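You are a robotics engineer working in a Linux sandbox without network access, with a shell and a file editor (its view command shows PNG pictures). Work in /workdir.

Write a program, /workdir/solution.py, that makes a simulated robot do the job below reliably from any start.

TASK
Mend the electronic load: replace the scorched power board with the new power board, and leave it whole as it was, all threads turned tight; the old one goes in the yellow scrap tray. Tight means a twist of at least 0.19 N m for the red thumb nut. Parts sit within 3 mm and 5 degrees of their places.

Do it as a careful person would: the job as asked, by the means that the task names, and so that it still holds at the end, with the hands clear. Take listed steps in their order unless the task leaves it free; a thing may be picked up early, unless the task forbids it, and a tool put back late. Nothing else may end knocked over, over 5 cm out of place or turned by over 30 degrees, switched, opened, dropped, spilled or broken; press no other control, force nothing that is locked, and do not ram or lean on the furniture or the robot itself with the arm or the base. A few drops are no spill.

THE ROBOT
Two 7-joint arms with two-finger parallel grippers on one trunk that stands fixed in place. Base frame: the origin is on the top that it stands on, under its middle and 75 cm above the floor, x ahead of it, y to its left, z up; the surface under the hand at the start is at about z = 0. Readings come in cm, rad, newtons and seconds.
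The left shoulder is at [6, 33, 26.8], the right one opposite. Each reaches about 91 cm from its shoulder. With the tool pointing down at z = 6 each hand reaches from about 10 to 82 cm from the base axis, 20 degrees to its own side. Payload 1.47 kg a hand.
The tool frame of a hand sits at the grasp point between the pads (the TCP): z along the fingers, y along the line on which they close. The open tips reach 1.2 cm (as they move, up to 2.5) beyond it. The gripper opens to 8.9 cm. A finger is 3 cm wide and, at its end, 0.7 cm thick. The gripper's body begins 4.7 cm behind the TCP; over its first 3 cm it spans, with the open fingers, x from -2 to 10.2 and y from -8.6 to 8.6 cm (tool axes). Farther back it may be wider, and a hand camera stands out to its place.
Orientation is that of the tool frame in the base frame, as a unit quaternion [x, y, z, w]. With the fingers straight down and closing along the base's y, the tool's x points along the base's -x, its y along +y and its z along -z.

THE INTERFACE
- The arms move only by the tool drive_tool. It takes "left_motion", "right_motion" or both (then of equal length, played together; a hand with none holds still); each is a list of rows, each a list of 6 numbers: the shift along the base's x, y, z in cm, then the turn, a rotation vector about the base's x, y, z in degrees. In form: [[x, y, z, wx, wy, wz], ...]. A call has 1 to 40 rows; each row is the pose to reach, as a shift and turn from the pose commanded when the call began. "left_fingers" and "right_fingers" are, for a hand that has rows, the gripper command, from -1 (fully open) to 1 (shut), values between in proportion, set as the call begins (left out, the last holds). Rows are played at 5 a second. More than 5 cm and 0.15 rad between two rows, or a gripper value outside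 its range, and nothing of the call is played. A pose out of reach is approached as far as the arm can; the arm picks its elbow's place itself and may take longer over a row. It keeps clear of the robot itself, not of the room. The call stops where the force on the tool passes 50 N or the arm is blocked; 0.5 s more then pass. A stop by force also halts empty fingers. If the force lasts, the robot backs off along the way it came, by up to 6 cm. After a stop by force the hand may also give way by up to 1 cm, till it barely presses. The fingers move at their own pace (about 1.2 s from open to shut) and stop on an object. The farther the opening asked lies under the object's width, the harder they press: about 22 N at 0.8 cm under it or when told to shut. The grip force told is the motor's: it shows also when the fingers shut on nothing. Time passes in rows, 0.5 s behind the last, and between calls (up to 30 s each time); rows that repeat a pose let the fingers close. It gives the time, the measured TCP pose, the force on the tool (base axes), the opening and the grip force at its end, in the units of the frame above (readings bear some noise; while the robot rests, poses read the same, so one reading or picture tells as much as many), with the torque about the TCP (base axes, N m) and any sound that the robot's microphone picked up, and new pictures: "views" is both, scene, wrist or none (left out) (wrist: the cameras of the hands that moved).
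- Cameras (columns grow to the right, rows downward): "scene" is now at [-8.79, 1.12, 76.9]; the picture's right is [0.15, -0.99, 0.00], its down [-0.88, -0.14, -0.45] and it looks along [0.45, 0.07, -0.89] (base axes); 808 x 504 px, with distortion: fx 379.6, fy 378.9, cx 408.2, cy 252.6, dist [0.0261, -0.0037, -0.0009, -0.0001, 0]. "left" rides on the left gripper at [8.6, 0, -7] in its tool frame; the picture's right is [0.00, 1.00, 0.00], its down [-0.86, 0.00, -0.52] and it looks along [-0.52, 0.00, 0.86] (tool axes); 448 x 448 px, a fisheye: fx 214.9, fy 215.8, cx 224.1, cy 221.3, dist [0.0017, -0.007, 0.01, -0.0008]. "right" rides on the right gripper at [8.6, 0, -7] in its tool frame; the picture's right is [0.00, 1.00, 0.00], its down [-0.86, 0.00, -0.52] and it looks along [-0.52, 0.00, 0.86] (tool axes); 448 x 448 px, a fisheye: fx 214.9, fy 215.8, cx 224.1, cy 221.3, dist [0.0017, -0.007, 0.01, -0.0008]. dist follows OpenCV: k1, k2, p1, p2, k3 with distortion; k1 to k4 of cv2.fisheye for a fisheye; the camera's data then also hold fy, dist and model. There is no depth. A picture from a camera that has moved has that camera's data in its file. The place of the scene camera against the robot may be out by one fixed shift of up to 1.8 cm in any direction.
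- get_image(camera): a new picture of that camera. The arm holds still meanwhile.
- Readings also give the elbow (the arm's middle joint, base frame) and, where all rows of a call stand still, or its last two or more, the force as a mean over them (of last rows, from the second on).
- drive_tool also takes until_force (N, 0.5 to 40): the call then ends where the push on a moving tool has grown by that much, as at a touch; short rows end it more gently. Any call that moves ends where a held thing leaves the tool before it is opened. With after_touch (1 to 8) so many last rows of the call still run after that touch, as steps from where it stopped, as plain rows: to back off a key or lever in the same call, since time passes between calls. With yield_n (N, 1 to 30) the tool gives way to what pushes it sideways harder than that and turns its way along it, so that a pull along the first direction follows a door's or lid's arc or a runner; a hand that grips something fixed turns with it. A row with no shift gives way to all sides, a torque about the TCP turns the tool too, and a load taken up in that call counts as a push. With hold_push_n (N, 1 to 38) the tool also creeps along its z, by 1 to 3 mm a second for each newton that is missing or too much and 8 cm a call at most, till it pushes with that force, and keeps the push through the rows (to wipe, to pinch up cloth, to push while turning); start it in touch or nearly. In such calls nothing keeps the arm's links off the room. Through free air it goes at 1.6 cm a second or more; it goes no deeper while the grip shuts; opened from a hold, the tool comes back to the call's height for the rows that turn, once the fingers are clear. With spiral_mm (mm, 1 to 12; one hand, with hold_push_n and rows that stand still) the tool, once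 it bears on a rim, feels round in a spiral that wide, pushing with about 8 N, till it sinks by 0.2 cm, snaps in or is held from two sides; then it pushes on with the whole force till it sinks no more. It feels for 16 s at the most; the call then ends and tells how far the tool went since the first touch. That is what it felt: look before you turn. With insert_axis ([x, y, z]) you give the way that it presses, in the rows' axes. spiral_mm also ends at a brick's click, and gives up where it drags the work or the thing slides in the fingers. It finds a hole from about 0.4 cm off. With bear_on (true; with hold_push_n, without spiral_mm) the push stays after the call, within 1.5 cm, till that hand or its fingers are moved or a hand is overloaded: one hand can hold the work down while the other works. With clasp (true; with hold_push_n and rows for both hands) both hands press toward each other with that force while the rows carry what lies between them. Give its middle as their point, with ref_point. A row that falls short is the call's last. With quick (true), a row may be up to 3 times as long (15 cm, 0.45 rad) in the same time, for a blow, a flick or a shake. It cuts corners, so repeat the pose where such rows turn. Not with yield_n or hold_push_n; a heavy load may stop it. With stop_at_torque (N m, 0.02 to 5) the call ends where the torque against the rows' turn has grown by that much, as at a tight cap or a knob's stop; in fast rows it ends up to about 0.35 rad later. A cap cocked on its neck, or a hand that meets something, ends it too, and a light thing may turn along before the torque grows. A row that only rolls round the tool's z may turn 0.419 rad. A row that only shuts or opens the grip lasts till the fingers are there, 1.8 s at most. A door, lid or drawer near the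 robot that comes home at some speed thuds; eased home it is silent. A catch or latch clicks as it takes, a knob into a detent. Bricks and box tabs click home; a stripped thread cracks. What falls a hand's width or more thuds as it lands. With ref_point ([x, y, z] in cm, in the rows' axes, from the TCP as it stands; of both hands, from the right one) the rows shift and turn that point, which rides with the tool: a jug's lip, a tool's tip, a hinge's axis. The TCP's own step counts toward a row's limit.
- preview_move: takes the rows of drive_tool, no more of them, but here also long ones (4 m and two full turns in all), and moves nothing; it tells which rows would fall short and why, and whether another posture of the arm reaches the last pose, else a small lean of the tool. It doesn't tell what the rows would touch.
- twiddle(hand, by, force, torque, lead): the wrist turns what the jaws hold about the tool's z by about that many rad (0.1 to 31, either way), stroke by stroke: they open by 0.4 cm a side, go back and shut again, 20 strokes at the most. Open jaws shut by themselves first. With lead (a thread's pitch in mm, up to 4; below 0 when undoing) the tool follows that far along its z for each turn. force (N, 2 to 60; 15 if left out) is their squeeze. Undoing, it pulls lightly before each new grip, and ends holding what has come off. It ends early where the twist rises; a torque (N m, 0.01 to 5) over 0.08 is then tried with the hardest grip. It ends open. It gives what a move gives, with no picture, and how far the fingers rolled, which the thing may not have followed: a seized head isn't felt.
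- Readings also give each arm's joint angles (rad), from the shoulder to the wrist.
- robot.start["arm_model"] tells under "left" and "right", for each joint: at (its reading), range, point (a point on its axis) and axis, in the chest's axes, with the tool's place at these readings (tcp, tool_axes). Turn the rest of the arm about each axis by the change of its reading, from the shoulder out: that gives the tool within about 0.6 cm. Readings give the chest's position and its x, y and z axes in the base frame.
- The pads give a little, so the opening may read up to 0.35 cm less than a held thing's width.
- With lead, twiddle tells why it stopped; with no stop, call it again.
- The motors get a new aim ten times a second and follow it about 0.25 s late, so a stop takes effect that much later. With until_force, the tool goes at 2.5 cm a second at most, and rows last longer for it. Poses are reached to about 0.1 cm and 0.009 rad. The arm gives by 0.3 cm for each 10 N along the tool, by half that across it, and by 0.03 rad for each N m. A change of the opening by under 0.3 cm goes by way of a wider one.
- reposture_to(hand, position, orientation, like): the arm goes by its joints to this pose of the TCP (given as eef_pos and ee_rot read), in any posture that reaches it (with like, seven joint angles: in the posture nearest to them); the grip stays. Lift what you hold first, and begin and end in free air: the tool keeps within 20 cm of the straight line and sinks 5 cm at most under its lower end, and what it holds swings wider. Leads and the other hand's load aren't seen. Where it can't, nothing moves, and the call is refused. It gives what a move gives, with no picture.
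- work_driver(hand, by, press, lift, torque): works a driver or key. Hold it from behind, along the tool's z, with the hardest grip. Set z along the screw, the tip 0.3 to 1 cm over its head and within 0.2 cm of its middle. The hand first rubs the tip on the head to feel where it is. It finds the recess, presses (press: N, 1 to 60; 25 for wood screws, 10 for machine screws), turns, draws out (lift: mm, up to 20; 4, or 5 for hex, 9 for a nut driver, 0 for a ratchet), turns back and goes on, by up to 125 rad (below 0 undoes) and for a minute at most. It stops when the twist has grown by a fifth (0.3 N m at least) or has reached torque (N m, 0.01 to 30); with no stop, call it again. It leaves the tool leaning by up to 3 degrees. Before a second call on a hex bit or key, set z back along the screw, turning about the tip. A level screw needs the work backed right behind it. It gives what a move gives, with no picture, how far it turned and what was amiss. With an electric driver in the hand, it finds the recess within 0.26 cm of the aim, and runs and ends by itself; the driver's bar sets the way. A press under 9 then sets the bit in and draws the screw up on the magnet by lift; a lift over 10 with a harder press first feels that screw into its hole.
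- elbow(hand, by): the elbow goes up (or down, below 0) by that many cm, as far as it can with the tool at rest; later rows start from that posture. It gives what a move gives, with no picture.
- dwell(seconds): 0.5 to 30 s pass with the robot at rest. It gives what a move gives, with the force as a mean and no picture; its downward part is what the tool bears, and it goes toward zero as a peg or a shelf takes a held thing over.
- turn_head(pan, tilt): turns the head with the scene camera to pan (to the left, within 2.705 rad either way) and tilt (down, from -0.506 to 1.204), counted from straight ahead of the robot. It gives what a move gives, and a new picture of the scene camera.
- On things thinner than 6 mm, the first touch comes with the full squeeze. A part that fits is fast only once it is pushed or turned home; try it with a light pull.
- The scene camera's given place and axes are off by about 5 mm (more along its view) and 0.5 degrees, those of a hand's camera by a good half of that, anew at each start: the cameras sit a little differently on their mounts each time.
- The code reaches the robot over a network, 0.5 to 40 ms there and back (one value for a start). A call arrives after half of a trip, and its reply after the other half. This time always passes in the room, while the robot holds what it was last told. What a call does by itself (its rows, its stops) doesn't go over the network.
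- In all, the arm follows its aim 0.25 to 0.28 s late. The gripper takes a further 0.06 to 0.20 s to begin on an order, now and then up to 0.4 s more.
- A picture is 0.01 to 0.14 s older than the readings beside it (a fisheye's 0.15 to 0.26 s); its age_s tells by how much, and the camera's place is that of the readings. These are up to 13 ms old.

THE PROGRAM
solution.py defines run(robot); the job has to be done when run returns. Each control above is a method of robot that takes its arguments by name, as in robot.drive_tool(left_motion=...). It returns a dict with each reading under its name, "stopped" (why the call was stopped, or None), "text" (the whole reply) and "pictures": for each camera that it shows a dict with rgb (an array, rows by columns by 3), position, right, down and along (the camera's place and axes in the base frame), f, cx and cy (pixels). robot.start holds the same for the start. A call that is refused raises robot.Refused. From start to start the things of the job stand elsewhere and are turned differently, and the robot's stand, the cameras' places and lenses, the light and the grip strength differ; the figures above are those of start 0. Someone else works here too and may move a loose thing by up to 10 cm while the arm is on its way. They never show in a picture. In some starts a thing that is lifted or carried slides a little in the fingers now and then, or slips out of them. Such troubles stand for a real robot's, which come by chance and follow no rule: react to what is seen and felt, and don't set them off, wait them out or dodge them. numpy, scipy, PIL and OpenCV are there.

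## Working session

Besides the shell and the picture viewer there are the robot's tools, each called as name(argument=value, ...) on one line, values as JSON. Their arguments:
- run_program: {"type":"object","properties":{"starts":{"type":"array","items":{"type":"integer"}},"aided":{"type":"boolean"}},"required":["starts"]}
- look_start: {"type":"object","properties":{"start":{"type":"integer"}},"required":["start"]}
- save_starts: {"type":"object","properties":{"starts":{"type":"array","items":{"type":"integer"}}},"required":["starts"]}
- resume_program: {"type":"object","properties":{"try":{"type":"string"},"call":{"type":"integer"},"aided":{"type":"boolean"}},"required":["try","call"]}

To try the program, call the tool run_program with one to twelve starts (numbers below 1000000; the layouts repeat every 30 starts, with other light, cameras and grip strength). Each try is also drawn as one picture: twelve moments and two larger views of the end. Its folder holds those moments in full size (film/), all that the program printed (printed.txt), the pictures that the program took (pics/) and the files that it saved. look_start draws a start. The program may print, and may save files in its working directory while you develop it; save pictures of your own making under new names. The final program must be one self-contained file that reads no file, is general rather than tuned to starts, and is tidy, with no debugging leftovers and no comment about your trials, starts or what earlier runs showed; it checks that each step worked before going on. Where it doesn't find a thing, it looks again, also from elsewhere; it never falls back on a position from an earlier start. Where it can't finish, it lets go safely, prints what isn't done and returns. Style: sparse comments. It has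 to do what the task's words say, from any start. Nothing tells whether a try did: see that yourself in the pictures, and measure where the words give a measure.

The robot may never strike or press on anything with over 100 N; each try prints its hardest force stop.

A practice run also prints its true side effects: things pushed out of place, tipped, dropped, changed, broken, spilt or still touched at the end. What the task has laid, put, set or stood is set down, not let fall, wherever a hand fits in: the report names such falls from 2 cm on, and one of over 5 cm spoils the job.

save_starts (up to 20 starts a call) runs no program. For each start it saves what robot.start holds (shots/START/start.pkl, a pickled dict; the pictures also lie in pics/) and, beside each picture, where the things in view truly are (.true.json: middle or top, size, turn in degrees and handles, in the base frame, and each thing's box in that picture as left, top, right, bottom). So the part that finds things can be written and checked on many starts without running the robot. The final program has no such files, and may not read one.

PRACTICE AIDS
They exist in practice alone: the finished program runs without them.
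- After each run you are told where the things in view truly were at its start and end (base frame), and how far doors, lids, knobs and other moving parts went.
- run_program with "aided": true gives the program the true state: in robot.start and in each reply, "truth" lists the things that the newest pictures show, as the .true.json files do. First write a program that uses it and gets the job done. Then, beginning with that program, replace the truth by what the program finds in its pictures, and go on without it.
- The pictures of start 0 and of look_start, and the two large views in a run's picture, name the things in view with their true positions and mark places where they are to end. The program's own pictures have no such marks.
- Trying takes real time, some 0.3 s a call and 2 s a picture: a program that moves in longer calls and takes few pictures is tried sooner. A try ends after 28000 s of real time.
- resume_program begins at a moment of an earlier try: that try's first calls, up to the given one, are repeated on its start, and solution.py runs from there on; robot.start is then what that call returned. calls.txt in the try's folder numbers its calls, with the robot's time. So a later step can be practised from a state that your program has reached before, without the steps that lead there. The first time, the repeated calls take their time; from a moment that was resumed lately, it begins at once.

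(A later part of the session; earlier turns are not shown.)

run_program(starts=[31,26,33,34,37,38,42,45,47,53], aided=true)

```text
start 31: the program ran to its end; ended at 890 s after 638 calls; force stops 0; side effects: none; picture: runs/016_start31/film.png
truly, at the start (base frame, cm): new power board middle [20.8, 24.5, 0.9], turned 56.0 degrees; heat sink middle [37.4, 19.0, 6.5], turned -90.0 degrees; cooling fan middle [37.4, 19.0, 9.0], turned -90.0 degrees; red thumb nut middle [37.4, 24.6, 9.4], turned -90.0 degrees; red thumb nut middle [37.4, 13.4, 9.4], turned -90.0 degrees; scorched power board middle [36.0, 19.0, 5.5], turned -90.0 degrees; scrap top [43.0, 4.0, 0.4], turned -90.0 degrees; yellow scrap tray middle [43.0, 4.0, 1.4], turned -90.0 degrees; orange cube relay middle [40.5, -8.9, 2.9], turned -90.0 degrees; red driver module middle [35.5, -8.9, 2.1], turned -90.0 degrees; blue cube relay middle [30.5, -8.9, 2.9], turned -90.0 degrees; electronic load middle [36.0, 19.0, 4.6], turned -90.0 degrees; round buzzer middle [45.5, -8.9, 1.9], turned -90.0 degrees; blue cube relay middle [25.5, -8.9, 2.9], turned -90.0 degrees; three-way terminal middle [40.5, -14.1, 2.1], turned -90.0 degrees; foam pad middle [35.5, -11.5, 0.8], turned -90.0 degrees
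truly, at the end (base frame, cm): new power board middle [36.0, 19.0, 5.5], turned -91.0 degrees; heat sink middle [37.4, 19.1, 6.5], turned -91.0 degrees; cooling fan middle [37.4, 19.0, 9.0], turned -91.0 degrees; white spacer middle [37.3, 13.4, 6.9], turned -30.0 degrees; red thumb nut middle [37.4, 24.6, 9.4], turned 175.0 degrees; red thumb nut middle [37.4, 13.4, 9.4], turned 154.0 degrees; scorched power board middle [44.1, 4.1, 1.3], turned -90.0 degrees; scrap top [43.0, 4.0, 0.4], turned -90.0 degrees; blue cube relay middle [30.5, -8.9, 2.9], turned -90.0 degrees; blue cube relay middle [25.5, -8.9, 2.9], turned -90.0 degrees; yellow flat fuse middle [30.5, -14.1, 2.1], turned -90.0 degrees; red driver module middle [35.5, -8.9, 2.1], turned -90.0 degrees; two-way terminal middle [25.5, -14.1, 2.1], turned -90.0 degrees; four-way terminal middle [35.5, -14.1, 2.1], turned -90.0 degrees; orange cube relay middle [40.5, -8.9, 2.9], turned -90.0 degrees; foam pad middle [35.5, -11.5, 0.8], turned -90.0 degrees
heat sink: the heat sink does not go onto its place
The load is mended.

start 26: the program ran to its end; ended at 808 s after 563 calls; force stops 0; side effects: none; picture: runs/016_start26/film.png
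truly, at the start (base frame, cm): new power board middle [17.9, 5.6, 0.9], turned 119.0 degrees; heat sink middle [37.4, 19.0, 6.5], turned -90.0 degrees; cooling fan middle [37.4, 19.0, 9.0], turned -90.0 degrees; white spacer middle [37.4, 13.4, 6.9], turned -90.0 degrees; red thumb nut middle [37.4, 24.6, 9.4], turned -90.0 degrees; red thumb nut middle [37.4, 13.4, 9.4], turned -90.0 degrees; scorched power board middle [36.0, 19.0, 5.5], turned -90.0 degrees; scrap top [43.0, 4.0, 0.4], turned -90.0 degrees; round buzzer middle [45.5, -8.9, 1.9], turned -90.0 degrees; orange cube relay middle [40.5, -8.9, 2.9], turned -90.0 degrees; purple driver module middle [45.5, -14.1, 2.1], turned -90.0 degrees; three-way terminal middle [40.5, -14.1, 2.1], turned -90.0 degrees; red driver module middle [35.5, -8.9, 2.1], turned -90.0 degrees; yellow scrap tray middle [43.0, 4.0, 1.4], turned -90.0 degrees; electronic load leaflet middle [61.3, 13.9, 13.3], turned -88.0 degrees; four-way terminal middle [35.5, -14.1, 2.1], turned -90.0 degrees
truly, at the end (base frame, cm): new power board middle [36.1, 18.9, 5.5], turned -91.0 degrees; heat sink middle [37.5, 18.8, 6.5], turned -91.0 degrees; cooling fan middle [37.4, 18.8, 9.0], turned -91.0 degrees; white spacer middle [37.5, 13.3, 6.9], turned -51.0 degrees; red thumb nut middle [37.5, 24.5, 9.4], turned 172.0 degrees; red thumb nut middle [37.4, 13.3, 9.4], turned -6.0 degrees; scorched power board middle [44.1, 4.0, 1.3], turned -90.0 degrees; scrap top [43.0, 4.0, 0.4], turned -90.0 degrees; blue cube relay middle [30.5, -8.9, 2.9], turned -90.0 degrees; blue cube relay middle [25.5, -8.9, 2.9], turned -90.0 degrees; yellow flat fuse middle [30.5, -14.1, 2.1], turned -90.0 degrees; red driver module middle [35.5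, -8.9, 2.1], turned -90.0 degrees; two-way terminal middle [25.5, -14.1, 2.1], turned -90.0 degrees; four-way terminal middle [35.5, -14.1, 2.1], turned -90.0 degrees; orange cube relay middle [40.5, -8.9, 2.9], turned -90.0 degrees; foam pad middle [35.5, -11.5, 0.8], turned -90.0 degrees
The load is mended.

start 33: the program ran to its end; ended at 579 s after 443 calls; force stops 0; side effects: none; picture: runs/016_start33/film.png
truly, at the start (base frame, cm): new power board middle [30.1, 0.7, 0.9], turned 139.0 degrees; heat sink middle [37.4, 19.0, 6.5], turned -90.0 degrees; cooling fan middle [37.4, 19.0, 9.0], turned -90.0 degrees; red thumb nut middle [37.4, 24.6, 9.4], turned -90.0 degrees; red thumb nut middle [37.4, 13.4, 9.4], turned -90.0 degrees; scorched power board middle [36.0, 19.0, 5.5], turned -90.0 degrees; scrap top [22.9, 16.3, 0.4], turned -169.0 degrees; electronic load middle [36.0, 19.0, 4.6], turned -90.0 degrees; orange cube relay middle [40.5, -8.9, 2.9], turned -90.0 degrees; blue cube relay middle [30.5, -8.9, 2.9], turned -90.0 degrees; red driver module middle [35.5, -8.9, 2.1], turned -90.0 degrees; round buzzer middle [45.5, -8.9, 1.9], turned -90.0 degrees; blue cube relay middle [25.5, -8.9, 2.9], turned -90.0 degrees; three-way terminal middle [40.5, -14.1, 2.1], turned -90.0 degrees; four-way terminal middle [35.5, -14.1, 2.1], turned -90.0 degrees; foam pad middle [35.5, -11.5, 0.8], turned -90.0 degrees
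truly, at the end (base frame, cm): new power board middle [36.0, 19.0, 5.5], turned -90.0 degrees; heat sink middle [37.4, 19.1, 6.5], turned -90.0 degrees; cooling fan middle [15.0, -6.0, 0.9], turned -91.0 degrees; white spacer middle [24.1, 5.1, 1.2], turned 0.0 degrees; white spacer middle [26.7, 29.7, 0.8], turned 43.0 degrees; red thumb nut middle [38.9, 6.0, 1.0], turned 118.0 degrees; red thumb nut middle [39.1, -0.1, 1.0], turned 34.0 degrees; scorched power board middle [23.0, 15.7, 1.3], turned -157.0 degrees; scrap top [22.9, 16.3, 0.4], turned -169.0 degrees; blue cube relay middle [30.5, -8.9, 2.9], turned -90.0 degrees; blue cube relay middle [25.5, -8.9, 2.9], turned -90.0 degrees; yellow flat fuse middle [30.5, -14.1, 2.1], turned -90.0 degrees; red driver module middle [35.5, -8.9, 2.1], turned -90.0 degrees; two-way terminal middle [25.5, -14.1, 2.1], turned -90.0 degrees; four-way terminal middle [35.5, -14.1, 2.1], turned -90.0 degrees; orange cube relay middle [40.5, -8.9, 2.9], turned -90.0 degrees
scorched board: the hand did not get where it was sent
scorched board: the hand did not get where it was sent
scorched board: the scorched board needs another grip
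right spacer: the right spacer is out of reach
right spacer: the right spacer is out of reach
right spacer: the right spacer is out of reach
right spacer: the right spacer is out of reach
right spacer: the right spacer is out of reach
right spacer: the right spacer is out of reach
Stopped: gave up on the right spacer. Not done: fit the right spacer, fit the left spacer, fit the fan, screw on the right nut, screw on the left nut.

start 34: the program ran to its end; ended at 790 s after 557 calls; force stops 0; side effects: none; picture: runs/016_start34/film.png
truly, at the start (base frame, cm): new power board middle [23.9, 27.0, 0.9], turned -78.0 degrees; heat sink middle [37.4, 19.0, 6.5], turned -90.0 degrees; cooling fan middle [37.4, 19.0, 9.0], turned -90.0 degrees; red thumb nut middle [37.4, 24.6, 9.4], turned -90.0 degrees; red thumb nut middle [37.4, 13.4, 9.4], turned -90.0 degrees; scorched power board middle [36.0, 19.0, 5.5], turned -90.0 degrees; scrap top [36.2, 0.0, 0.4], turned 95.0 degrees; yellow scrap tray middle [36.2, 0.0, 1.4], turned 95.0 degrees; orange cube relay middle [40.5, -8.9, 2.9], turned -90.0 degrees; blue cube relay middle [30.5, -8.9, 2.9], turned -90.0 degrees; red driver module middle [35.5, -8.9, 2.1], turned -90.0 degrees; electronic load middle [36.0, 19.0, 4.6], turned -90.0 degrees; round buzzer middle [45.5, -8.9, 1.9], turned -90.0 degrees; electronic load leaflet middle [60.3, 18.3, 13.3], turned -105.0 degrees; blue cube relay middle [25.5, -8.9, 2.9], turned -90.0 degrees; three-way terminal middle [40.5, -14.1, 2.1], turned -90.0 degrees
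truly, at the end (base frame, cm): new power board middle [36.0, 19.0, 5.5], turned -91.0 degrees; heat sink middle [37.4, 19.0, 6.5], turned -90.0 degrees; cooling fan middle [37.4, 19.1, 9.0], turned -90.0 degrees; white spacer middle [37.3, 13.4, 6.9], turned -50.0 degrees; red thumb nut middle [37.4, 24.6, 9.4], turned 151.0 degrees; red thumb nut middle [37.4, 13.4, 9.4], turned 154.0 degrees; scorched power board middle [37.0, 0.1, 1.3], turned -85.0 degrees; scrap top [36.2, 0.0, 0.4], turned 95.0 degrees; blue cube relay middle [30.5, -8.9, 2.9], turned -90.0 degrees; blue cube relay middle [25.5, -8.9, 2.9], turned -90.0 degrees; yellow flat fuse middle [30.5, -14.1, 2.1], turned -90.0 degrees; red driver module middle [35.5, -8.9, 2.1], turned -90.0 degrees; two-way terminal middle [25.5, -14.1, 2.1], turned -90.0 degrees; four-way terminal middle [35.5, -14.1, 2.1], turned -90.0 degrees; orange cube relay middle [40.5, -8.9, 2.9], turned -90.0 degrees; foam pad middle [35.5, -11.5, 0.8], turned -90.0 degrees
heat sink: something is in the way of the heat sink
The load is mended.

start 37: the program ran to its end; ended at 1087 s after 655 calls; force stops 0; side effects: none; picture: runs/016_start37/film.png
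truly, at the start (base frame, cm): new power board middle [18.3, 29.5, 0.9], turned 71.0 degrees; heat sink middle [32.4, 29.0, 6.5], turned -90.0 degrees; cooling fan middle [32.4, 29.0, 9.0], turned -90.0 degrees; white spacer middle [32.4, 23.4, 6.9], turned -90.0 degrees; red thumb nut middle [32.4, 34.6, 9.4], turned -90.0 degrees; red thumb nut middle [32.4, 23.4, 9.4], turned -90.0 degrees; scorched power board middle [31.0, 29.0, 5.5], turned -90.0 degrees; scrap top [12.7, 11.0, 0.4], turned -94.0 degrees; electronic load middle [31.0, 29.0, 4.6], turned -90.0 degrees; orange cube relay middle [35.5, 1.1, 2.9], turned -90.0 degrees; round buzzer middle [40.5, 1.1, 1.9], turned -90.0 degrees; purple driver module middle [40.5, -4.1, 2.1], turned -90.0 degrees; three-way terminal middle [35.5, -4.1, 2.1], turned -90.0 degrees; red driver module middle [30.5, 1.1, 2.1], turned -90.0 degrees; four-way terminal middle [30.5, -4.1, 2.1], turned -90.0 degrees; blue cube relay middle [25.5, 1.1, 2.9], turned -90.0 degrees
truly, at the end (base frame, cm): new power board middle [31.1, 29.0, 5.5], turned -90.0 degrees; heat sink middle [32.5, 29.0, 6.5], turned -90.0 degrees; cooling fan middle [32.5, 29.0, 9.0], turned -91.0 degrees; white spacer middle [32.4, 23.3, 6.9], turned -51.0 degrees; red thumb nut middle [32.4, 34.6, 9.4], turned -15.0 degrees; red thumb nut middle [32.4, 23.4, 9.4], turned 153.0 degrees; scorched power board middle [13.4, 10.8, 1.3], turned -95.0 degrees; scrap top [12.7, 11.0, 0.4], turned -94.0 degrees; four-way terminal middle [30.5, -4.1, 2.1], turned -90.0 degrees; yellow flat fuse middle [25.5, -4.1, 2.1], turned -90.0 degrees; three-way terminal middle [35.5, -4.1, 2.1], turned -90.0 degrees; blue cube relay middle [25.5, 1.1, 2.9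], turned -90.0 degrees; orange cube relay middle [35.5, 1.1, 2.9], turned -90.0 degrees; red driver module middle [30.5, 1.1, 2.1], turned -90.0 degrees; foam pad middle [30.5, -1.5, 0.8], turned -90.0 degrees; two-way terminal middle [20.5, -4.1, 2.1], turned -90.0 degrees
new board: it slipped out of the fingers
The load is mended.

start 38: the program ran to its end; ended at 959 s after 423 calls; force stops 0; side effects: none; picture: runs/016_start38/film.png
truly, at the start (base frame, cm): new power board middle [22.1, 29.4, 0.9], turned -75.0 degrees; heat sink middle [37.4, 19.0, 6.5], turned -90.0 degrees; cooling fan middle [37.4, 19.0, 9.0], turned -90.0 degrees; red thumb nut middle [37.4, 24.6, 9.4], turned -90.0 degrees; red thumb nut middle [37.4, 13.4, 9.4], turned -90.0 degrees; scorched power board middle [36.0, 19.0, 5.5], turned -90.0 degrees; scrap top [38.2, 1.5, 0.4], turned 176.0 degrees; yellow scrap tray middle [38.2, 1.5, 1.4], turned 176.0 degrees; orange cube relay middle [40.5, -8.9, 2.9], turned -90.0 degrees; electronic load middle [36.0, 19.0, 4.6], turned -90.0 degrees; red driver module middle [35.5, -8.9, 2.1], turned -90.0 degrees; blue cube relay middle [30.5, -8.9, 2.9], turned -90.0 degrees; round buzzer middle [45.5, -8.9, 1.9], turned -90.0 degrees; blue cube relay middle [25.5, -8.9, 2.9], turned -90.0 degrees; foam pad middle [35.5, -11.5, 0.8], turned -90.0 degrees; three-way terminal middle [40.5, -14.1, 2.1], turned -90.0 degrees
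truly, at the end (base frame, cm): new power board middle [22.1, 29.4, 0.9], turned -75.0 degrees; heat sink middle [37.4, 19.0, 6.5], turned -90.0 degrees; cooling fan middle [18.0, 14.0, 0.9], turned -90.0 degrees; white spacer middle [29.0, 1.0, 1.2], turned -1.0 degrees; white spacer middle [24.5, 1.0, 1.2], turned 0.0 degrees; red thumb nut middle [29.0, 6.0, 1.0], turned 18.0 degrees; red thumb nut middle [24.0, 6.1, 1.0], turned 30.0 degrees; scorched power board middle [36.0, 19.0, 5.5], turned -90.0 degrees; scrap top [38.2, 1.5, 0.4], turned 176.0 degrees; blue cube relay middle [30.5, -8.9, 2.9], turned -90.0 degrees; blue cube relay middle [25.5, -8.9, 2.9], turned -90.0 degrees; yellow flat fuse middle [30.5, -14.1, 2.1], turned -90.0 degrees; red driver module middle [35.5, -8.9, 2.1], turned -90.0 degrees; two-way terminal middle [25.5, -14.1, 2.1], turned -90.0 degrees; four-way terminal middle [35.5, -14.1, 2.1], turned -90.0 degrees; orange cube relay middle [40.5, -8.9, 2.9], turned -90.0 degrees
right spacer: something is in the way of the right spacer
right spacer: there is no room for the right spacer
right spacer: there is no room for the right spacer
right spacer: there is no room for the right spacer
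right spacer: there is no room for the right spacer
right spacer: there is no room for the right spacer
Stopped: gave up on the right spacer. Not done: take off the right spacer, take off the heat sink, put the scorched board in the tray, fit the new board, fit the heat sink, fit the right spacer, fit the left spacer, fit the fan, screw on the right nut, screw on the left nut.

start 42: the program ran to its end; ended at 799 s after 565 calls; force stops 0; side effects: none; picture: runs/016_start42/film.png
truly, at the start (base frame, cm): new power board middle [8.3, 16.9, 0.9], turned 174.0 degrees; heat sink middle [37.4, 19.0, 6.5], turned -90.0 degrees; cooling fan middle [37.4, 19.0, 9.0], turned -90.0 degrees; red thumb nut middle [37.4, 24.6, 9.4], turned -90.0 degrees; red thumb nut middle [37.4, 13.4, 9.4], turned -90.0 degrees; scorched power board middle [36.0, 19.0, 5.5], turned -90.0 degrees; scrap top [43.0, 4.0, 0.4], turned -90.0 degrees; yellow scrap tray middle [43.0, 4.0, 1.4], turned -90.0 degrees; orange cube relay middle [40.5, -8.9, 2.9], turned -90.0 degrees; red driver module middle [35.5, -8.9, 2.1], turned -90.0 degrees; blue cube relay middle [30.5, -8.9, 2.9], turned -90.0 degrees; round buzzer middle [45.5, -8.9, 1.9], turned -90.0 degrees; electronic load middle [36.0, 19.0, 4.6], turned -90.0 degrees; blue cube relay middle [25.5, -8.9, 2.9], turned -90.0 degrees; foam pad middle [35.5, -11.5, 0.8], turned -90.0 degrees; three-way terminal middle [40.5, -14.1, 2.1], turned -90.0 degrees
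truly, at the end (base frame, cm): new power board middle [35.9, 18.8, 5.5], turned -91.0 degrees; heat sink middle [37.4, 18.8, 6.5], turned -91.0 degrees; cooling fan middle [37.4, 18.8, 9.0], turned -91.0 degrees; white spacer middle [37.3, 13.2, 6.9], turned -52.0 degrees; red thumb nut middle [37.5, 24.4, 9.4], turned 115.0 degrees; red thumb nut middle [37.3, 13.2, 9.4], turned 156.0 degrees; scorched power board middle [44.3, 3.9, 1.3], turned -90.0 degrees; scrap top [43.0, 4.0, 0.4], turned -90.0 degrees; blue cube relay middle [30.5, -8.9, 2.9], turned -90.0 degrees; blue cube relay middle [25.5, -8.9, 2.9], turned -90.0 degrees; yellow flat fuse middle [30.5, -14.1, 2.1], turned -90.0 degrees; red driver module middle [35.5, -8.9, 2.1], turned -90.0 degrees; two-way terminal middle [25.5, -14.1, 2.1], turned -90.0 degrees; four-way terminal middle [35.5, -14.1, 2.1], turned -90.0 degrees; orange cube relay middle [40.5, -8.9, 2.9], turned -90.0 degrees; foam pad middle [35.5, -11.5, 0.8], turned -90.0 degrees
The load is mended.

start 45: the program ran to its end; ended at 1000 s after 599 calls; force stops 0; side effects: none; picture: runs/016_start45/film.png
truly, at the start (base frame, cm): new power board middle [9.0, 17.2, 0.9], turned 150.0 degrees; heat sink middle [32.4, 29.0, 6.5], turned -90.0 degrees; cooling fan middle [32.4, 29.0, 9.0], turned -90.0 degrees; white spacer middle [32.4, 23.4, 6.9], turned -90.0 degrees; red thumb nut middle [32.4, 34.6, 9.4], turned -90.0 degrees; red thumb nut middle [32.4, 23.4, 9.4], turned -90.0 degrees; scorched power board middle [31.0, 29.0, 5.5], turned -90.0 degrees; scrap top [38.0, 14.0, 0.4], turned -90.0 degrees; orange cube relay middle [35.5, 1.1, 2.9], turned -90.0 degrees; round buzzer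 middle [40.5, 1.1, 1.9], turned -90.0 degrees; purple driver module middle [40.5, -4.1, 2.1], turned -90.0 degrees; three-way terminal middle [35.5, -4.1, 2.1], turned -90.0 degrees; red driver module middle [30.5, 1.1, 2.1], turned -90.0 degrees; blue cube relay middle [25.5, 1.1, 2.9], turned -90.0 degrees; four-way terminal middle [30.5, -4.1, 2.1], turned -90.0 degrees; yellow scrap tray middle [38.0, 14.0, 1.4], turned -90.0 degrees
truly, at the end (base frame, cm): new power board middle [30.9, 29.0, 5.5], turned -90.0 degrees; heat sink middle [32.4, 29.0, 6.5], turned -90.0 degrees; cooling fan middle [32.4, 29.0, 9.0], turned -90.0 degrees; white spacer middle [32.3, 23.4, 6.9], turned -51.0 degrees; red thumb nut middle [32.4, 34.6, 9.4], turned -22.0 degrees; red thumb nut middle [32.4, 23.4, 9.4], turned 153.0 degrees; scorched power board middle [38.7, 13.7, 1.3], turned -102.0 degrees; scrap top [38.0, 14.0, 0.4], turned -90.0 degrees; four-way terminal middle [30.5, -4.1, 2.1], turned -90.0 degrees; yellow flat fuse middle [25.5, -4.1, 2.1], turned -90.0 degrees; three-way terminal middle [35.5, -4.1, 2.1], turned -90.0 degrees; blue cube relay middle [25.5, 1.1, 2.9], turned -90.0 degrees; orange cube relay middle [35.5, 1.1, 2.9], turned -90.0 degrees; red driver module middle [30.5, 1.1, 2.1], turned -90.0 degrees; foam pad middle [30.5, -1.5, 0.8], turned -90.0 degrees; two-way terminal middle [20.5, -4.1, 2.1], turned -90.0 degrees
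The load is mended.

start 47: the program ran to its end; ended at 810 s after 582 calls; force stops 0; side effects: none; picture: runs/016_start47/film.png
truly, at the start (base frame, cm): new power board middle [3.3, 17.0, 0.9], turned -131.0 degrees; heat sink middle [27.4, 19.0, 6.5], turned -90.0 degrees; cooling fan middle [27.4, 19.0, 9.0], turned -90.0 degrees; white spacer middle [27.4, 24.6, 6.9], turned -90.0 degrees; white spacer middle [27.4, 13.4, 6.9], turned -90.0 degrees; red thumb nut middle [27.4, 24.6, 9.4], turned -90.0 degrees; red thumb nut middle [27.4, 13.4, 9.4], turned -90.0 degrees; scorched power board middle [26.0, 19.0, 5.5], turned -90.0 degrees; scrap top [33.0, 4.0, 0.4], turned -90.0 degrees; electronic load leaflet middle [57.8, 16.2, 13.3], turned -91.0 degrees; round buzzer middle [35.5, -8.9, 1.9], turned -90.0 degrees; orange cube relay middle [30.5, -8.9, 2.9], turned -90.0 degrees; yellow scrap tray middle [33.0, 4.0, 1.4], turned -90.0 degrees; purple driver module middle [35.5, -14.1, 2.1], turned -90.0 degrees; three-way terminal middle [30.5, -14.1, 2.1], turned -90.0 degrees; red driver module middle [25.5, -8.9, 2.1], turned -90.0 degrees
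truly, at the end (base frame, cm): new power board middle [26.0, 18.9, 5.5], turned -90.0 degrees; heat sink middle [27.4, 19.0, 6.5], turned -90.0 degrees; cooling fan middle [27.5, 18.9, 9.0], turned -90.0 degrees; white spacer middle [27.3, 24.5, 6.9], turned -50.0 degrees; white spacer middle [27.3, 13.3, 6.9], turned -113.0 degrees; red thumb nut middle [27.4, 24.6, 9.4], turned 112.0 degrees; red thumb nut middle [27.4, 13.4, 9.4], turned 156.0 degrees; scorched power board middle [34.4, 4.0, 1.3], turned -90.0 degrees; scrap top [33.0, 4.0, 0.4], turned -90.0 degrees; orange cube relay middle [30.5, -8.9, 2.9], turned -90.0 degrees; red driver module middle [25.5, -8.9, 2.1], turned -90.0 degrees; round buzzer middle [35.5, -8.9, 1.9], turned -90.0 degrees; three-way terminal middle [30.5, -14.1, 2.1], turned -90.0 degrees; four-way terminal middle [25.5, -14.1, 2.1], turned -90.0 degrees; blue cube relay middle [20.5, -8.9, 2.9], turned -90.0 degrees; purple driver module middle [35.5, -14.1, 2.1], turned -90.0 degrees
The load is mended.

start 53: the program ran to its end; ended at 823 s after 633 calls; force stops 0; side effects: none; picture: runs/016_start53/film.png
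truly, at the start (base frame, cm): new power board middle [3.6, 12.1, 0.9], turned 6.0 degrees; heat sink middle [27.4, 19.0, 6.5], turned -90.0 degrees; cooling fan middle [27.4, 19.0, 9.0], turned -90.0 degrees; white spacer middle [27.4, 13.4, 6.9], turned -90.0 degrees; red thumb nut middle [27.4, 24.6, 9.4], turned -90.0 degrees; red thumb nut middle [27.4, 13.4, 9.4], turned -90.0 degrees; scorched power board middle [26.0, 19.0, 5.5], turned -90.0 degrees; scrap top [24.0, 3.0, 0.4], turned -94.0 degrees; electronic load leaflet middle [45.3, 17.3, 13.3], turned -94.0 degrees; round buzzer middle [35.5, -8.9, 1.9], turned -90.0 degrees; orange cube relay middle [30.5, -8.9, 2.9], turned -90.0 degrees; purple driver module middle [35.5, -14.1, 2.1], turned -90.0 degrees; electronic load middle [26.0, 19.0, 4.6], turned -90.0 degrees; yellow scrap tray middle [24.0, 3.0, 1.4], turned -94.0 degrees; red driver module middle [25.5, -8.9, 2.1], turned -90.0 degrees; three-way terminal middle [30.5, -14.1, 2.1], turned -90.0 degrees
truly, at the end (base frame, cm): new power board middle [25.9, 19.0, 5.5], turned -90.0 degrees; heat sink middle [27.3, 18.9, 6.5], turned -90.0 degrees; cooling fan middle [27.4, 18.9, 9.0], turned -90.0 degrees; white spacer middle [27.3, 13.4, 6.9], turned -51.0 degrees; red thumb nut middle [27.4, 24.6, 9.4], turned 132.0 degrees; red thumb nut middle [27.3, 13.4, 9.4], turned 3.0 degrees; scorched power board middle [25.3, 2.9, 1.3], turned -94.0 degrees; scrap top [24.0, 3.0, 0.4], turned -94.0 degrees; orange cube relay middle [30.5, -8.9, 2.9], turned -90.0 degrees; red driver module middle [25.5, -8.9, 2.1], turned -90.0 degrees; round buzzer middle [35.5, -8.9, 1.9], turned -90.0 degrees; three-way terminal middle [30.5, -14.1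, 2.1], turned -90.0 degrees; blue cube relay middle [20.5, -8.9, 2.9], turned -90.0 degrees; four-way terminal middle [25.5, -14.1, 2.1], turned -90.0 degrees; purple driver module middle [35.5, -14.1, 2.1], turned -90.0 degrees; foam pad middle [25.5, -11.5, 0.8], turned -90.0 degrees
The load is mended.
```

```bash
cd /workdir; ls; ls runs | tail -15; wc -l src/*.py
```

```text
dev
list_starts.py
mont.py
pics
runs
shots
solution.py
src
src_v1
start0
v
015_start45
015_start46
015_start47
015_start53
015_start57
016_start26
016_start31
016_start33
016_start34
016_start37
016_start38
016_start42
016_start45
016_start47
016_start53
  174 src/a_geometry.py
  144 src/b_parts.py
  241 src/c_vision.py
  147 src/d_arm.py
   69 src/e_bench.py
  811 src/f_job.py
 1586 total
```

```bash
cd /workdir; cat src/a_geometry.py src/b_parts.py
```

```text
"""Mend the electronic load with the right arm. Lengths are in cm, angles in degrees."""
import copy
import math
import re

import cv2
import numpy as np
from scipy import ndimage
from scipy.optimize import least_squares
from scipy.spatial.transform import Rotation

inv, norm = np.linalg.inv, np.linalg.norm
UP = np.array([0.0, 0.0, 1.0])
DOWN = np.diag([-1.0, 1.0, -1.0])


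class Trouble(Exception):
    """A step did not work."""


class Lost(Trouble):
    """The held part has left the fingers."""


class Cramped(Trouble):
    """There is no room for the hand."""


# ---------------------------------------------------------------- geometry

def turn(axis, degrees):
    return Rotation.from_euler(axis, degrees, degrees=True).as_matrix()


def pose(place=(0, 0, 0), axes=None):
    T = np.eye(4)
    T[:3, 3] = place
    if axes is not None:
        T[:3, :3] = axes
    return T


def flat(x, y, z=0.0, yaw=0.0):
    return pose((x, y, z), turn('z', yaw))


def raised(T, by):
    return pose(UP * by) @ T


def twist(v):
    return pose(v[:3], Rotation.from_rotvec(v[3:6]).as_matrix())


def apply(T, points):
    return np.asarray(points, float) @ T[:3, :3].T + T[:3, 3]


def heading(v):
    return math.degrees(math.atan2(v[1], v[0]))


def wrap(degrees, period=360):
    return (degrees + period / 2) % period - period / 2


def tilt(T):
    return math.degrees(math.acos(np.clip(T[2, 2], -1, 1)))


def rotvec(axes):
    return Rotation.from_matrix(axes).as_rotvec(degrees=True)


def box(x0, x1, y0, y1):
    return np.array([[x0, y0], [x1, y0], [x1, y1], [x0, y1]], float)


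def disc(radius, x=0.0, y=0.0, sides=20):
    a = np.arange(sides) * 2 * np.pi / sides
    return np.c_[np.cos(a), np.sin(a)] * radius / math.cos(math.pi / sides) ** 0.5 + [x, y]


class Prism:
    """An upright convex prism. With z0 == z1 it is a mark on a surface that faces up (or down)."""

    def __init__(self, outline, z0, z1, colour=None, outlined=True, facing=1):
        self.outline, self.z0, self.z1 = outline, z0, z1
        self.colour, self.outlined, self.facing = colour, outlined, facing
        self.sides = np.roll(outline, -1, 0) - outline
        self.normals = np.c_[self.sides[:, 1], -self.sides[:, 0], np.zeros(len(outline))]
        self.normals /= norm(self.normals, axis=1)[:, None]
        self.planes = np.vstack([self.normals, UP, -UP])
        self.offsets = np.r_[(self.normals[:, :2] * outline).sum(1), z1, -z0]
        self.corners = np.array([[*p, z] for p in outline for z in (z0, z1)])

    def edges(self, spacing):
        """Rows of point, tangent and the normals of the two faces that meet there."""
        rows = []
        mark = self.z0 == self.z1
        for a, side, n, before in zip(self.outline, self.sides, self.normals, np.roll(self.normals, 1, 0)):
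            count = max(1, round(norm(side) / spacing))
            for t in (np.arange(count) + 0.5) / count:
                for z, face in [(self.z1, UP * self.facing)] if mark else [(self.z1, UP), (self.z0, -UP)]:
                    rows.append([*(a + t * side), z, *side / norm(side), 0, *n, *face])
            count = round((self.z1 - self.z0) / spacing)
            rows += [[*a, self.z0 + (i + 0.5) / count * (self.z1 - self.z0), *UP, *n, *before] for i in range(count)]
        return np.array(rows)

    def hides(self, points, eye, slack=0.04):
        gap = self.offsets - slack - points @ self.planes.T
        rate = (eye - points) @ self.planes.T
        t = gap / np.where(np.abs(rate) < 1e-9, 1e-9, rate)
        enter = np.where(rate <= -1e-9, t, 0).max(1)
        leave = np.where(rate > -1e-9, t, 1).min(1)
        return leave > np.maximum(enter, 0)

    def holds(self, points, margin=0.0):
        return (points @ self.planes.T <= self.offsets + margin).all(-1)

    def face(self, z, spacing, inset):
        low, high = self.outline.min(0) + inset, self.outline.max(0) - inset
        xs, ys = (np.linspace(a, b, max(2, math.ceil((b - a) / spacing) + 1)) for a, b in zip(low, high))
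        points = np.array([[x, y, z] for x in xs for y in ys])
        return points[(points @ self.normals.T <= self.offsets[:-2] - inset + 0.03).all(1)]

    def moved(self, by):
        return Prism(self.outline + by[:2], self.z0 + by[2], self.z1 + by[2], self.colour, self.outlined, self.facing)


COLOURS = ('red', 'yellow', 'green', 'white', 'dark', 'grey', 'metal')
TONES = {'red': (0, 1, 0), 'yellow': (0, 0, 1), 'white': (1, 0, 0), 'black': (-1, 0, 0)}


class Shape:
    """Prisms with samples along their edges and coloured spots on their faces."""

    def __init__(self, prisms, spacing):
        self.prisms = prisms
        self.solids = [p for p in prisms if p.z1 > p.z0]
        self.corners = np.vstack([p.corners for p in self.solids])
        self.middle = (self.corners.min(0) + self.corners.max(0)) / 2
        self.radius = norm(self.corners - self.middle, axis=1).max()
        drawn = [(p, p.edges(spacing)) for p in prisms if p.outlined]
        self.edges = np.vstack([e for _, e in drawn])
        self.is_mark = np.concatenate([np.full(len(e), p.z0 == p.z1) for p, e in drawn])
        self.is_foot = np.concatenate([(e[:, 11] < 0) & (p.z1 - p.z0 > 2.5) for p, e in drawn])
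        self.tones = np.vstack([np.tile(TONES.get(p.colour, (0, 0, 0)), (len(e), 1)) for p, e in drawn])
        spots = []
        for i, p in enumerate(prisms):
            if p.colour not in COLOURS:
                continue
            found = [[*q, *UP * p.facing] for q in p.face(p.z1, spacing * 1.5, min(0.4, spacing * 0.7))]
            if p.z1 > p.z0:
                found += [[*q, *-UP] for q in p.face(p.z0, spacing * 1.5, min(0.4, spacing * 0.7))]
            if p.z1 - p.z0 > 0.8:
                found += [[*(a + s / 2), (p.z0 + p.z1) / 2, *n] for a, s, n in zip(p.outline, p.sides, p.normals)]
            spots += [[*q, COLOURS.index(p.colour)] for q in found
                      if not any(o.holds(np.array(q[:3]), 0.12) for o in prisms[i + 1:])]
        self.spots = np.array(spots)
        self.points = np.vstack([p.face(z, 1.0, 0) for p in self.solids for z in (p.z0, p.z1)] + [self.corners])

    def pitched(self, degrees):
        """The shape turned about y, with its middle over the origin and its lowest point at z = 0."""
        R, new = turn('y', degrees), copy.copy(self)
        T = pose([-(R @ self.middle)[0], 0, -(self.corners @ R[2]).min()], R)
        new.corners, new.middle, new.points = (apply(T, p) for p in (self.corners, self.middle, self.points))
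        new.edges = np.hstack([apply(T, self.edges[:, :3])] + [self.edges[:, i:i + 3] @ R.T for i in (3, 6, 9)])
        new.spots = np.c_[apply(T, self.spots[:, :3]), self.spots[:, 3:6] @ R.T, self.spots[:, 6]]
        new.solids = [copy.copy(p) for p in self.solids]
        for p in new.solids:
            p.planes, p.corners = p.planes @ R.T, apply(T, p.corners)
            p.offsets = p.offsets + p.planes @ T[:3, 3]
        return new


# ---------------------------------------------------------------- the things
# The load's frame has x from its front to its back and z up from the table.

STUDS = ((1.4, 5.6), (1.4, -5.6))
STUD_TOP, FRAME_TOP, TRAY_FLOOR = 9.2, 5.03, 0.4
THREAD_PITCH = 0.125
TIGHT, TIGHT_ENOUGH = 0.27, 0.235


def holes(z, facing=1):
    return [Prism(disc(0.45, 0, y, 10), z, z, facing=facing) for _, y in STUDS]


def walls(x, y, thick, z0, z1):
    sides = (-x, x, y - thick, y), (-x, x, -y, thick - y), (x - thick, x, -y, y), (-x, thick - x, -y, y)
    return [Prism(box(*side), z0, z1) for side in sides]


def board(plate, connector):
    return [Prism(box(-3.79, 3.79, -2.5, 2.5), 0, 0.13, plate),
            Prism(box(-3.29, -2.05, -1.3, 1.3), 0.13, 1.86, connector),
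            Prism(box(0.37, 2.44, 0.31, 1.89), 0.13, 0.56, 'dark'),
            Prism(box(0.37, 2.44, -1.89, -0.31), 0.13, 0.56, 'dark')]


LOAD = [Prism(box(-5.39, 5.39, -7.89, 7.89), 0, 4.54, 'grey'),
        Prism(box(-4.24, 4.24, -2.94, 2.94), 4.6, FRAME_TOP, 'black'),
        *[Prism(disc(0.37, x, y, 12), 4.6, STUD_TOP, outlined=False) for x, y in STUDS]]
TRAY = [Prism(box(-6.2, 6.2, -4.7, 4.7), 0, 2.8, 'yellow')]
SINK = [Prism(box(-2.27, 2.27, -6.78, 6.78), 0, 0.49, 'metal'),
        Prism(box(-2.3, 2.3, -3.07, 3.07), 0.49, 2.6, 'metal'), *holes(0.49), *holes(0, -1)]
SPACER = [Prism(disc(0.9, sides=24), 0, 2.4, 'metal'),
          Prism(disc(0.9, sides=24), 2.4, 2.4, 'white'), Prism(disc(0.42, sides=12), 2.4, 2.4, 'black'),
          Prism(disc(0.9, sides=24), 0, 0, 'white', facing=-1), Prism(disc(0.42, sides=12), 0, 0, 'black', facing=-1)]
FAN = [Prism(box(-2.47, 2.47, -6.78, 6.78), 0, 0.28, 'grey'), Prism(box(-2.48, 2.48, -2.48, 2.48), 0.28, 1.78, 'dark'),
       Prism(disc(2.32, sides=28), 1.78, 1.78, 'black'), Prism(disc(0.82), 1.76, 1.76, 'white'),
       *holes(0.28), *holes(0, -1)]
NUT = [Prism(disc(0.76), 0, 0.83, 'red'), Prism(disc(1.255, sides=28), 0.83, 1.94, 'red'),
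       Prism(disc(0.41, sides=10), 1.94, 1.94), Prism(disc(0.41, sides=10), 0, 0, facing=-1)]


def tip_reach(opening):
    return 2.53 - 1.28 * (opening / 8.87) ** 2.9


def fingers(opening):
    tip, half = tip_reach(opening), opening / 2
    steps = ((1.55, half - 0.05, half + 0.85, tip + 0.05), (1.6, half + 0.5, half + 1.5, tip - 1.5),
             (1.7, half + 0.2, half + 2.5, tip - 3.6), (1.7, 1, half + 3.9, tip - 5), (1.7, 1, 7.6 + half / 4, tip - 6.2))
    return [Prism(box(-x, x, *sorted((side * y0, side * y1))), -7, z) for x, y0, y1, z in steps for side in (1, -1)]


PALM = Prism(box(-3, 4.2, -7, 7), -14, -4.6)
HOUSING = [Prism(box(-2.2, 10.4, -3, 3), -9, -4.7), Prism(box(-4, 10.4, -4, 4), -15, -9),
           *[Prism(disc(6), z - 6, z) for z in (-15, -21, -27)]]


def undersides(prisms):
    """Points on the ends of the hand's prisms that point down."""
    return np.vstack([p.face(p.z1, 0.8 if p.z1 > -2 else 1.5, 0) for p in prisms])


class Form:
    """One way in which a thing can lie.

    `period` is the turn after which it looks the same, 0 if it is round. `pinch` is where the fingertips go, `widths`
    what they then hold at each spin of the hand, and `tipping` the two leans of the hand that tip it toward upright.
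    """

    def __init__(self, shape, period, pinch=None, widths=None, tipping=None, solids=None):
        self.shape, self.period, self.solids = shape, period, solids or shape.solids
        self.pinch, self.widths, self.tipping = np.array(pinch), widths, tipping

    def rests(self):
        return [flat(0, 0, 0, a) for a in np.arange(0, self.period or 1, min(12, 70 / self.shape.radius))]

    def alike(self, T, like):
        """The pose that looks the same as T and is turned most nearly as `like` is."""
        offset = heading((T[:3, :3].T @ like[:3, 0]))
        return T @ flat(0, 0, 0, offset - wrap(offset, self.period) if self.period else offset)

    def apart(self, A, B):
        return norm(apply(A, self.shape.corners) - apply(self.alike(B, A), self.shape.corners), axis=1).max()

    def width(self, spin):
        return self.widths[spin if self.period else 0]

    def grasp(self, spin, lean, offset=0.0):
        """The tool's pose in the thing's frame."""
        tips = self.pinch + turn('z', spin)[:, 0] * offset + UP * 1.3 * abs(math.sin(math.radians(lean)))
        return pose(tips, turn('z', spin) @ turn('y', lean) @ DOWN) @ pose(-UP * tip_reach(self.width(spin)))


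class Thing:
    """It has the attributes of its present form; the first form is upright. `sure` is the likeness that tells it."""

    def __init__(self, name, forms, sure):
        self.name, self.forms, self.form, self.sure = name, forms, forms[0], sure
        self.pose = None
        self.seated = self.lost = False
        self.round = not self.period

    def __getattr__(self, name):
        return getattr(self.form, name)

    def middle(self):
        return apply(self.pose, self.shape.middle)


class Part(Thing):
    """`rim` is the height that it passes on the way to its seat, `slack` how much wider the fingers open."""

    def __init__(self, name, forms, sure, seat, rim, slack):
        super().__init__(name, forms, sure)
        self.seat, self.depth, self.slack = pose(seat), rim - seat[2], slack


def make_board(name, plate, connector, sure):
    form = Form(Shape(board(plate, connector), 0.3), 360, (-2.67, 0, 0.66), {0: 2.61, -90: 1.25, 180: 2.61, 90: 1.25})
    return Part(name, [form], sure, (0, 0, 4.6), FRAME_TOP, 1.4)


def make_plate(name, prisms, z, tips, width, slack, sure):
    form = Form(Shape(prisms, 0.35), 180, (0, 0, tips), {0: width, 180: width})
    return Part(name, [form], sure, (1.4, 0, z), STUD_TOP, slack)


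def make_pair(name, forms, z, slack, sure):
    return [Part(f'{side} {name}', forms, sure, (x, y, z), STUD_TOP, slack) for side, (x, y) in zip(('left', 'right'), STUDS)]


def spacer_forms():
    shape = Shape(SPACER, 0.17)
    return [Form(shape, 0, (0, 0, 0.88), {0: 1.8}),
            Form(shape.pitched(-90), 180, (0, 0, 0.3), {0: 1.8, 180: 1.8, 90: 2.4, -90: 2.4}, (-18, 62))]


def nut_forms():
    shape, across = Shape(NUT, 0.17), {0: 2.55, 180: 2.55}
    return [Form(shape, 0, (0, 0, 0.8), across), Form(shape.pitched(180), 0, (0, 0, 0.3), across, (-8, 62)),
            Form(shape.pitched(-90), 360, (0, 0, 0.4), {**across, 90: 1.94, -90: 1.94}, (-18, 62)),
            Form(shape.pitched(-59), 360, (0, 0, 0.5), across, (-8, 50))]
```

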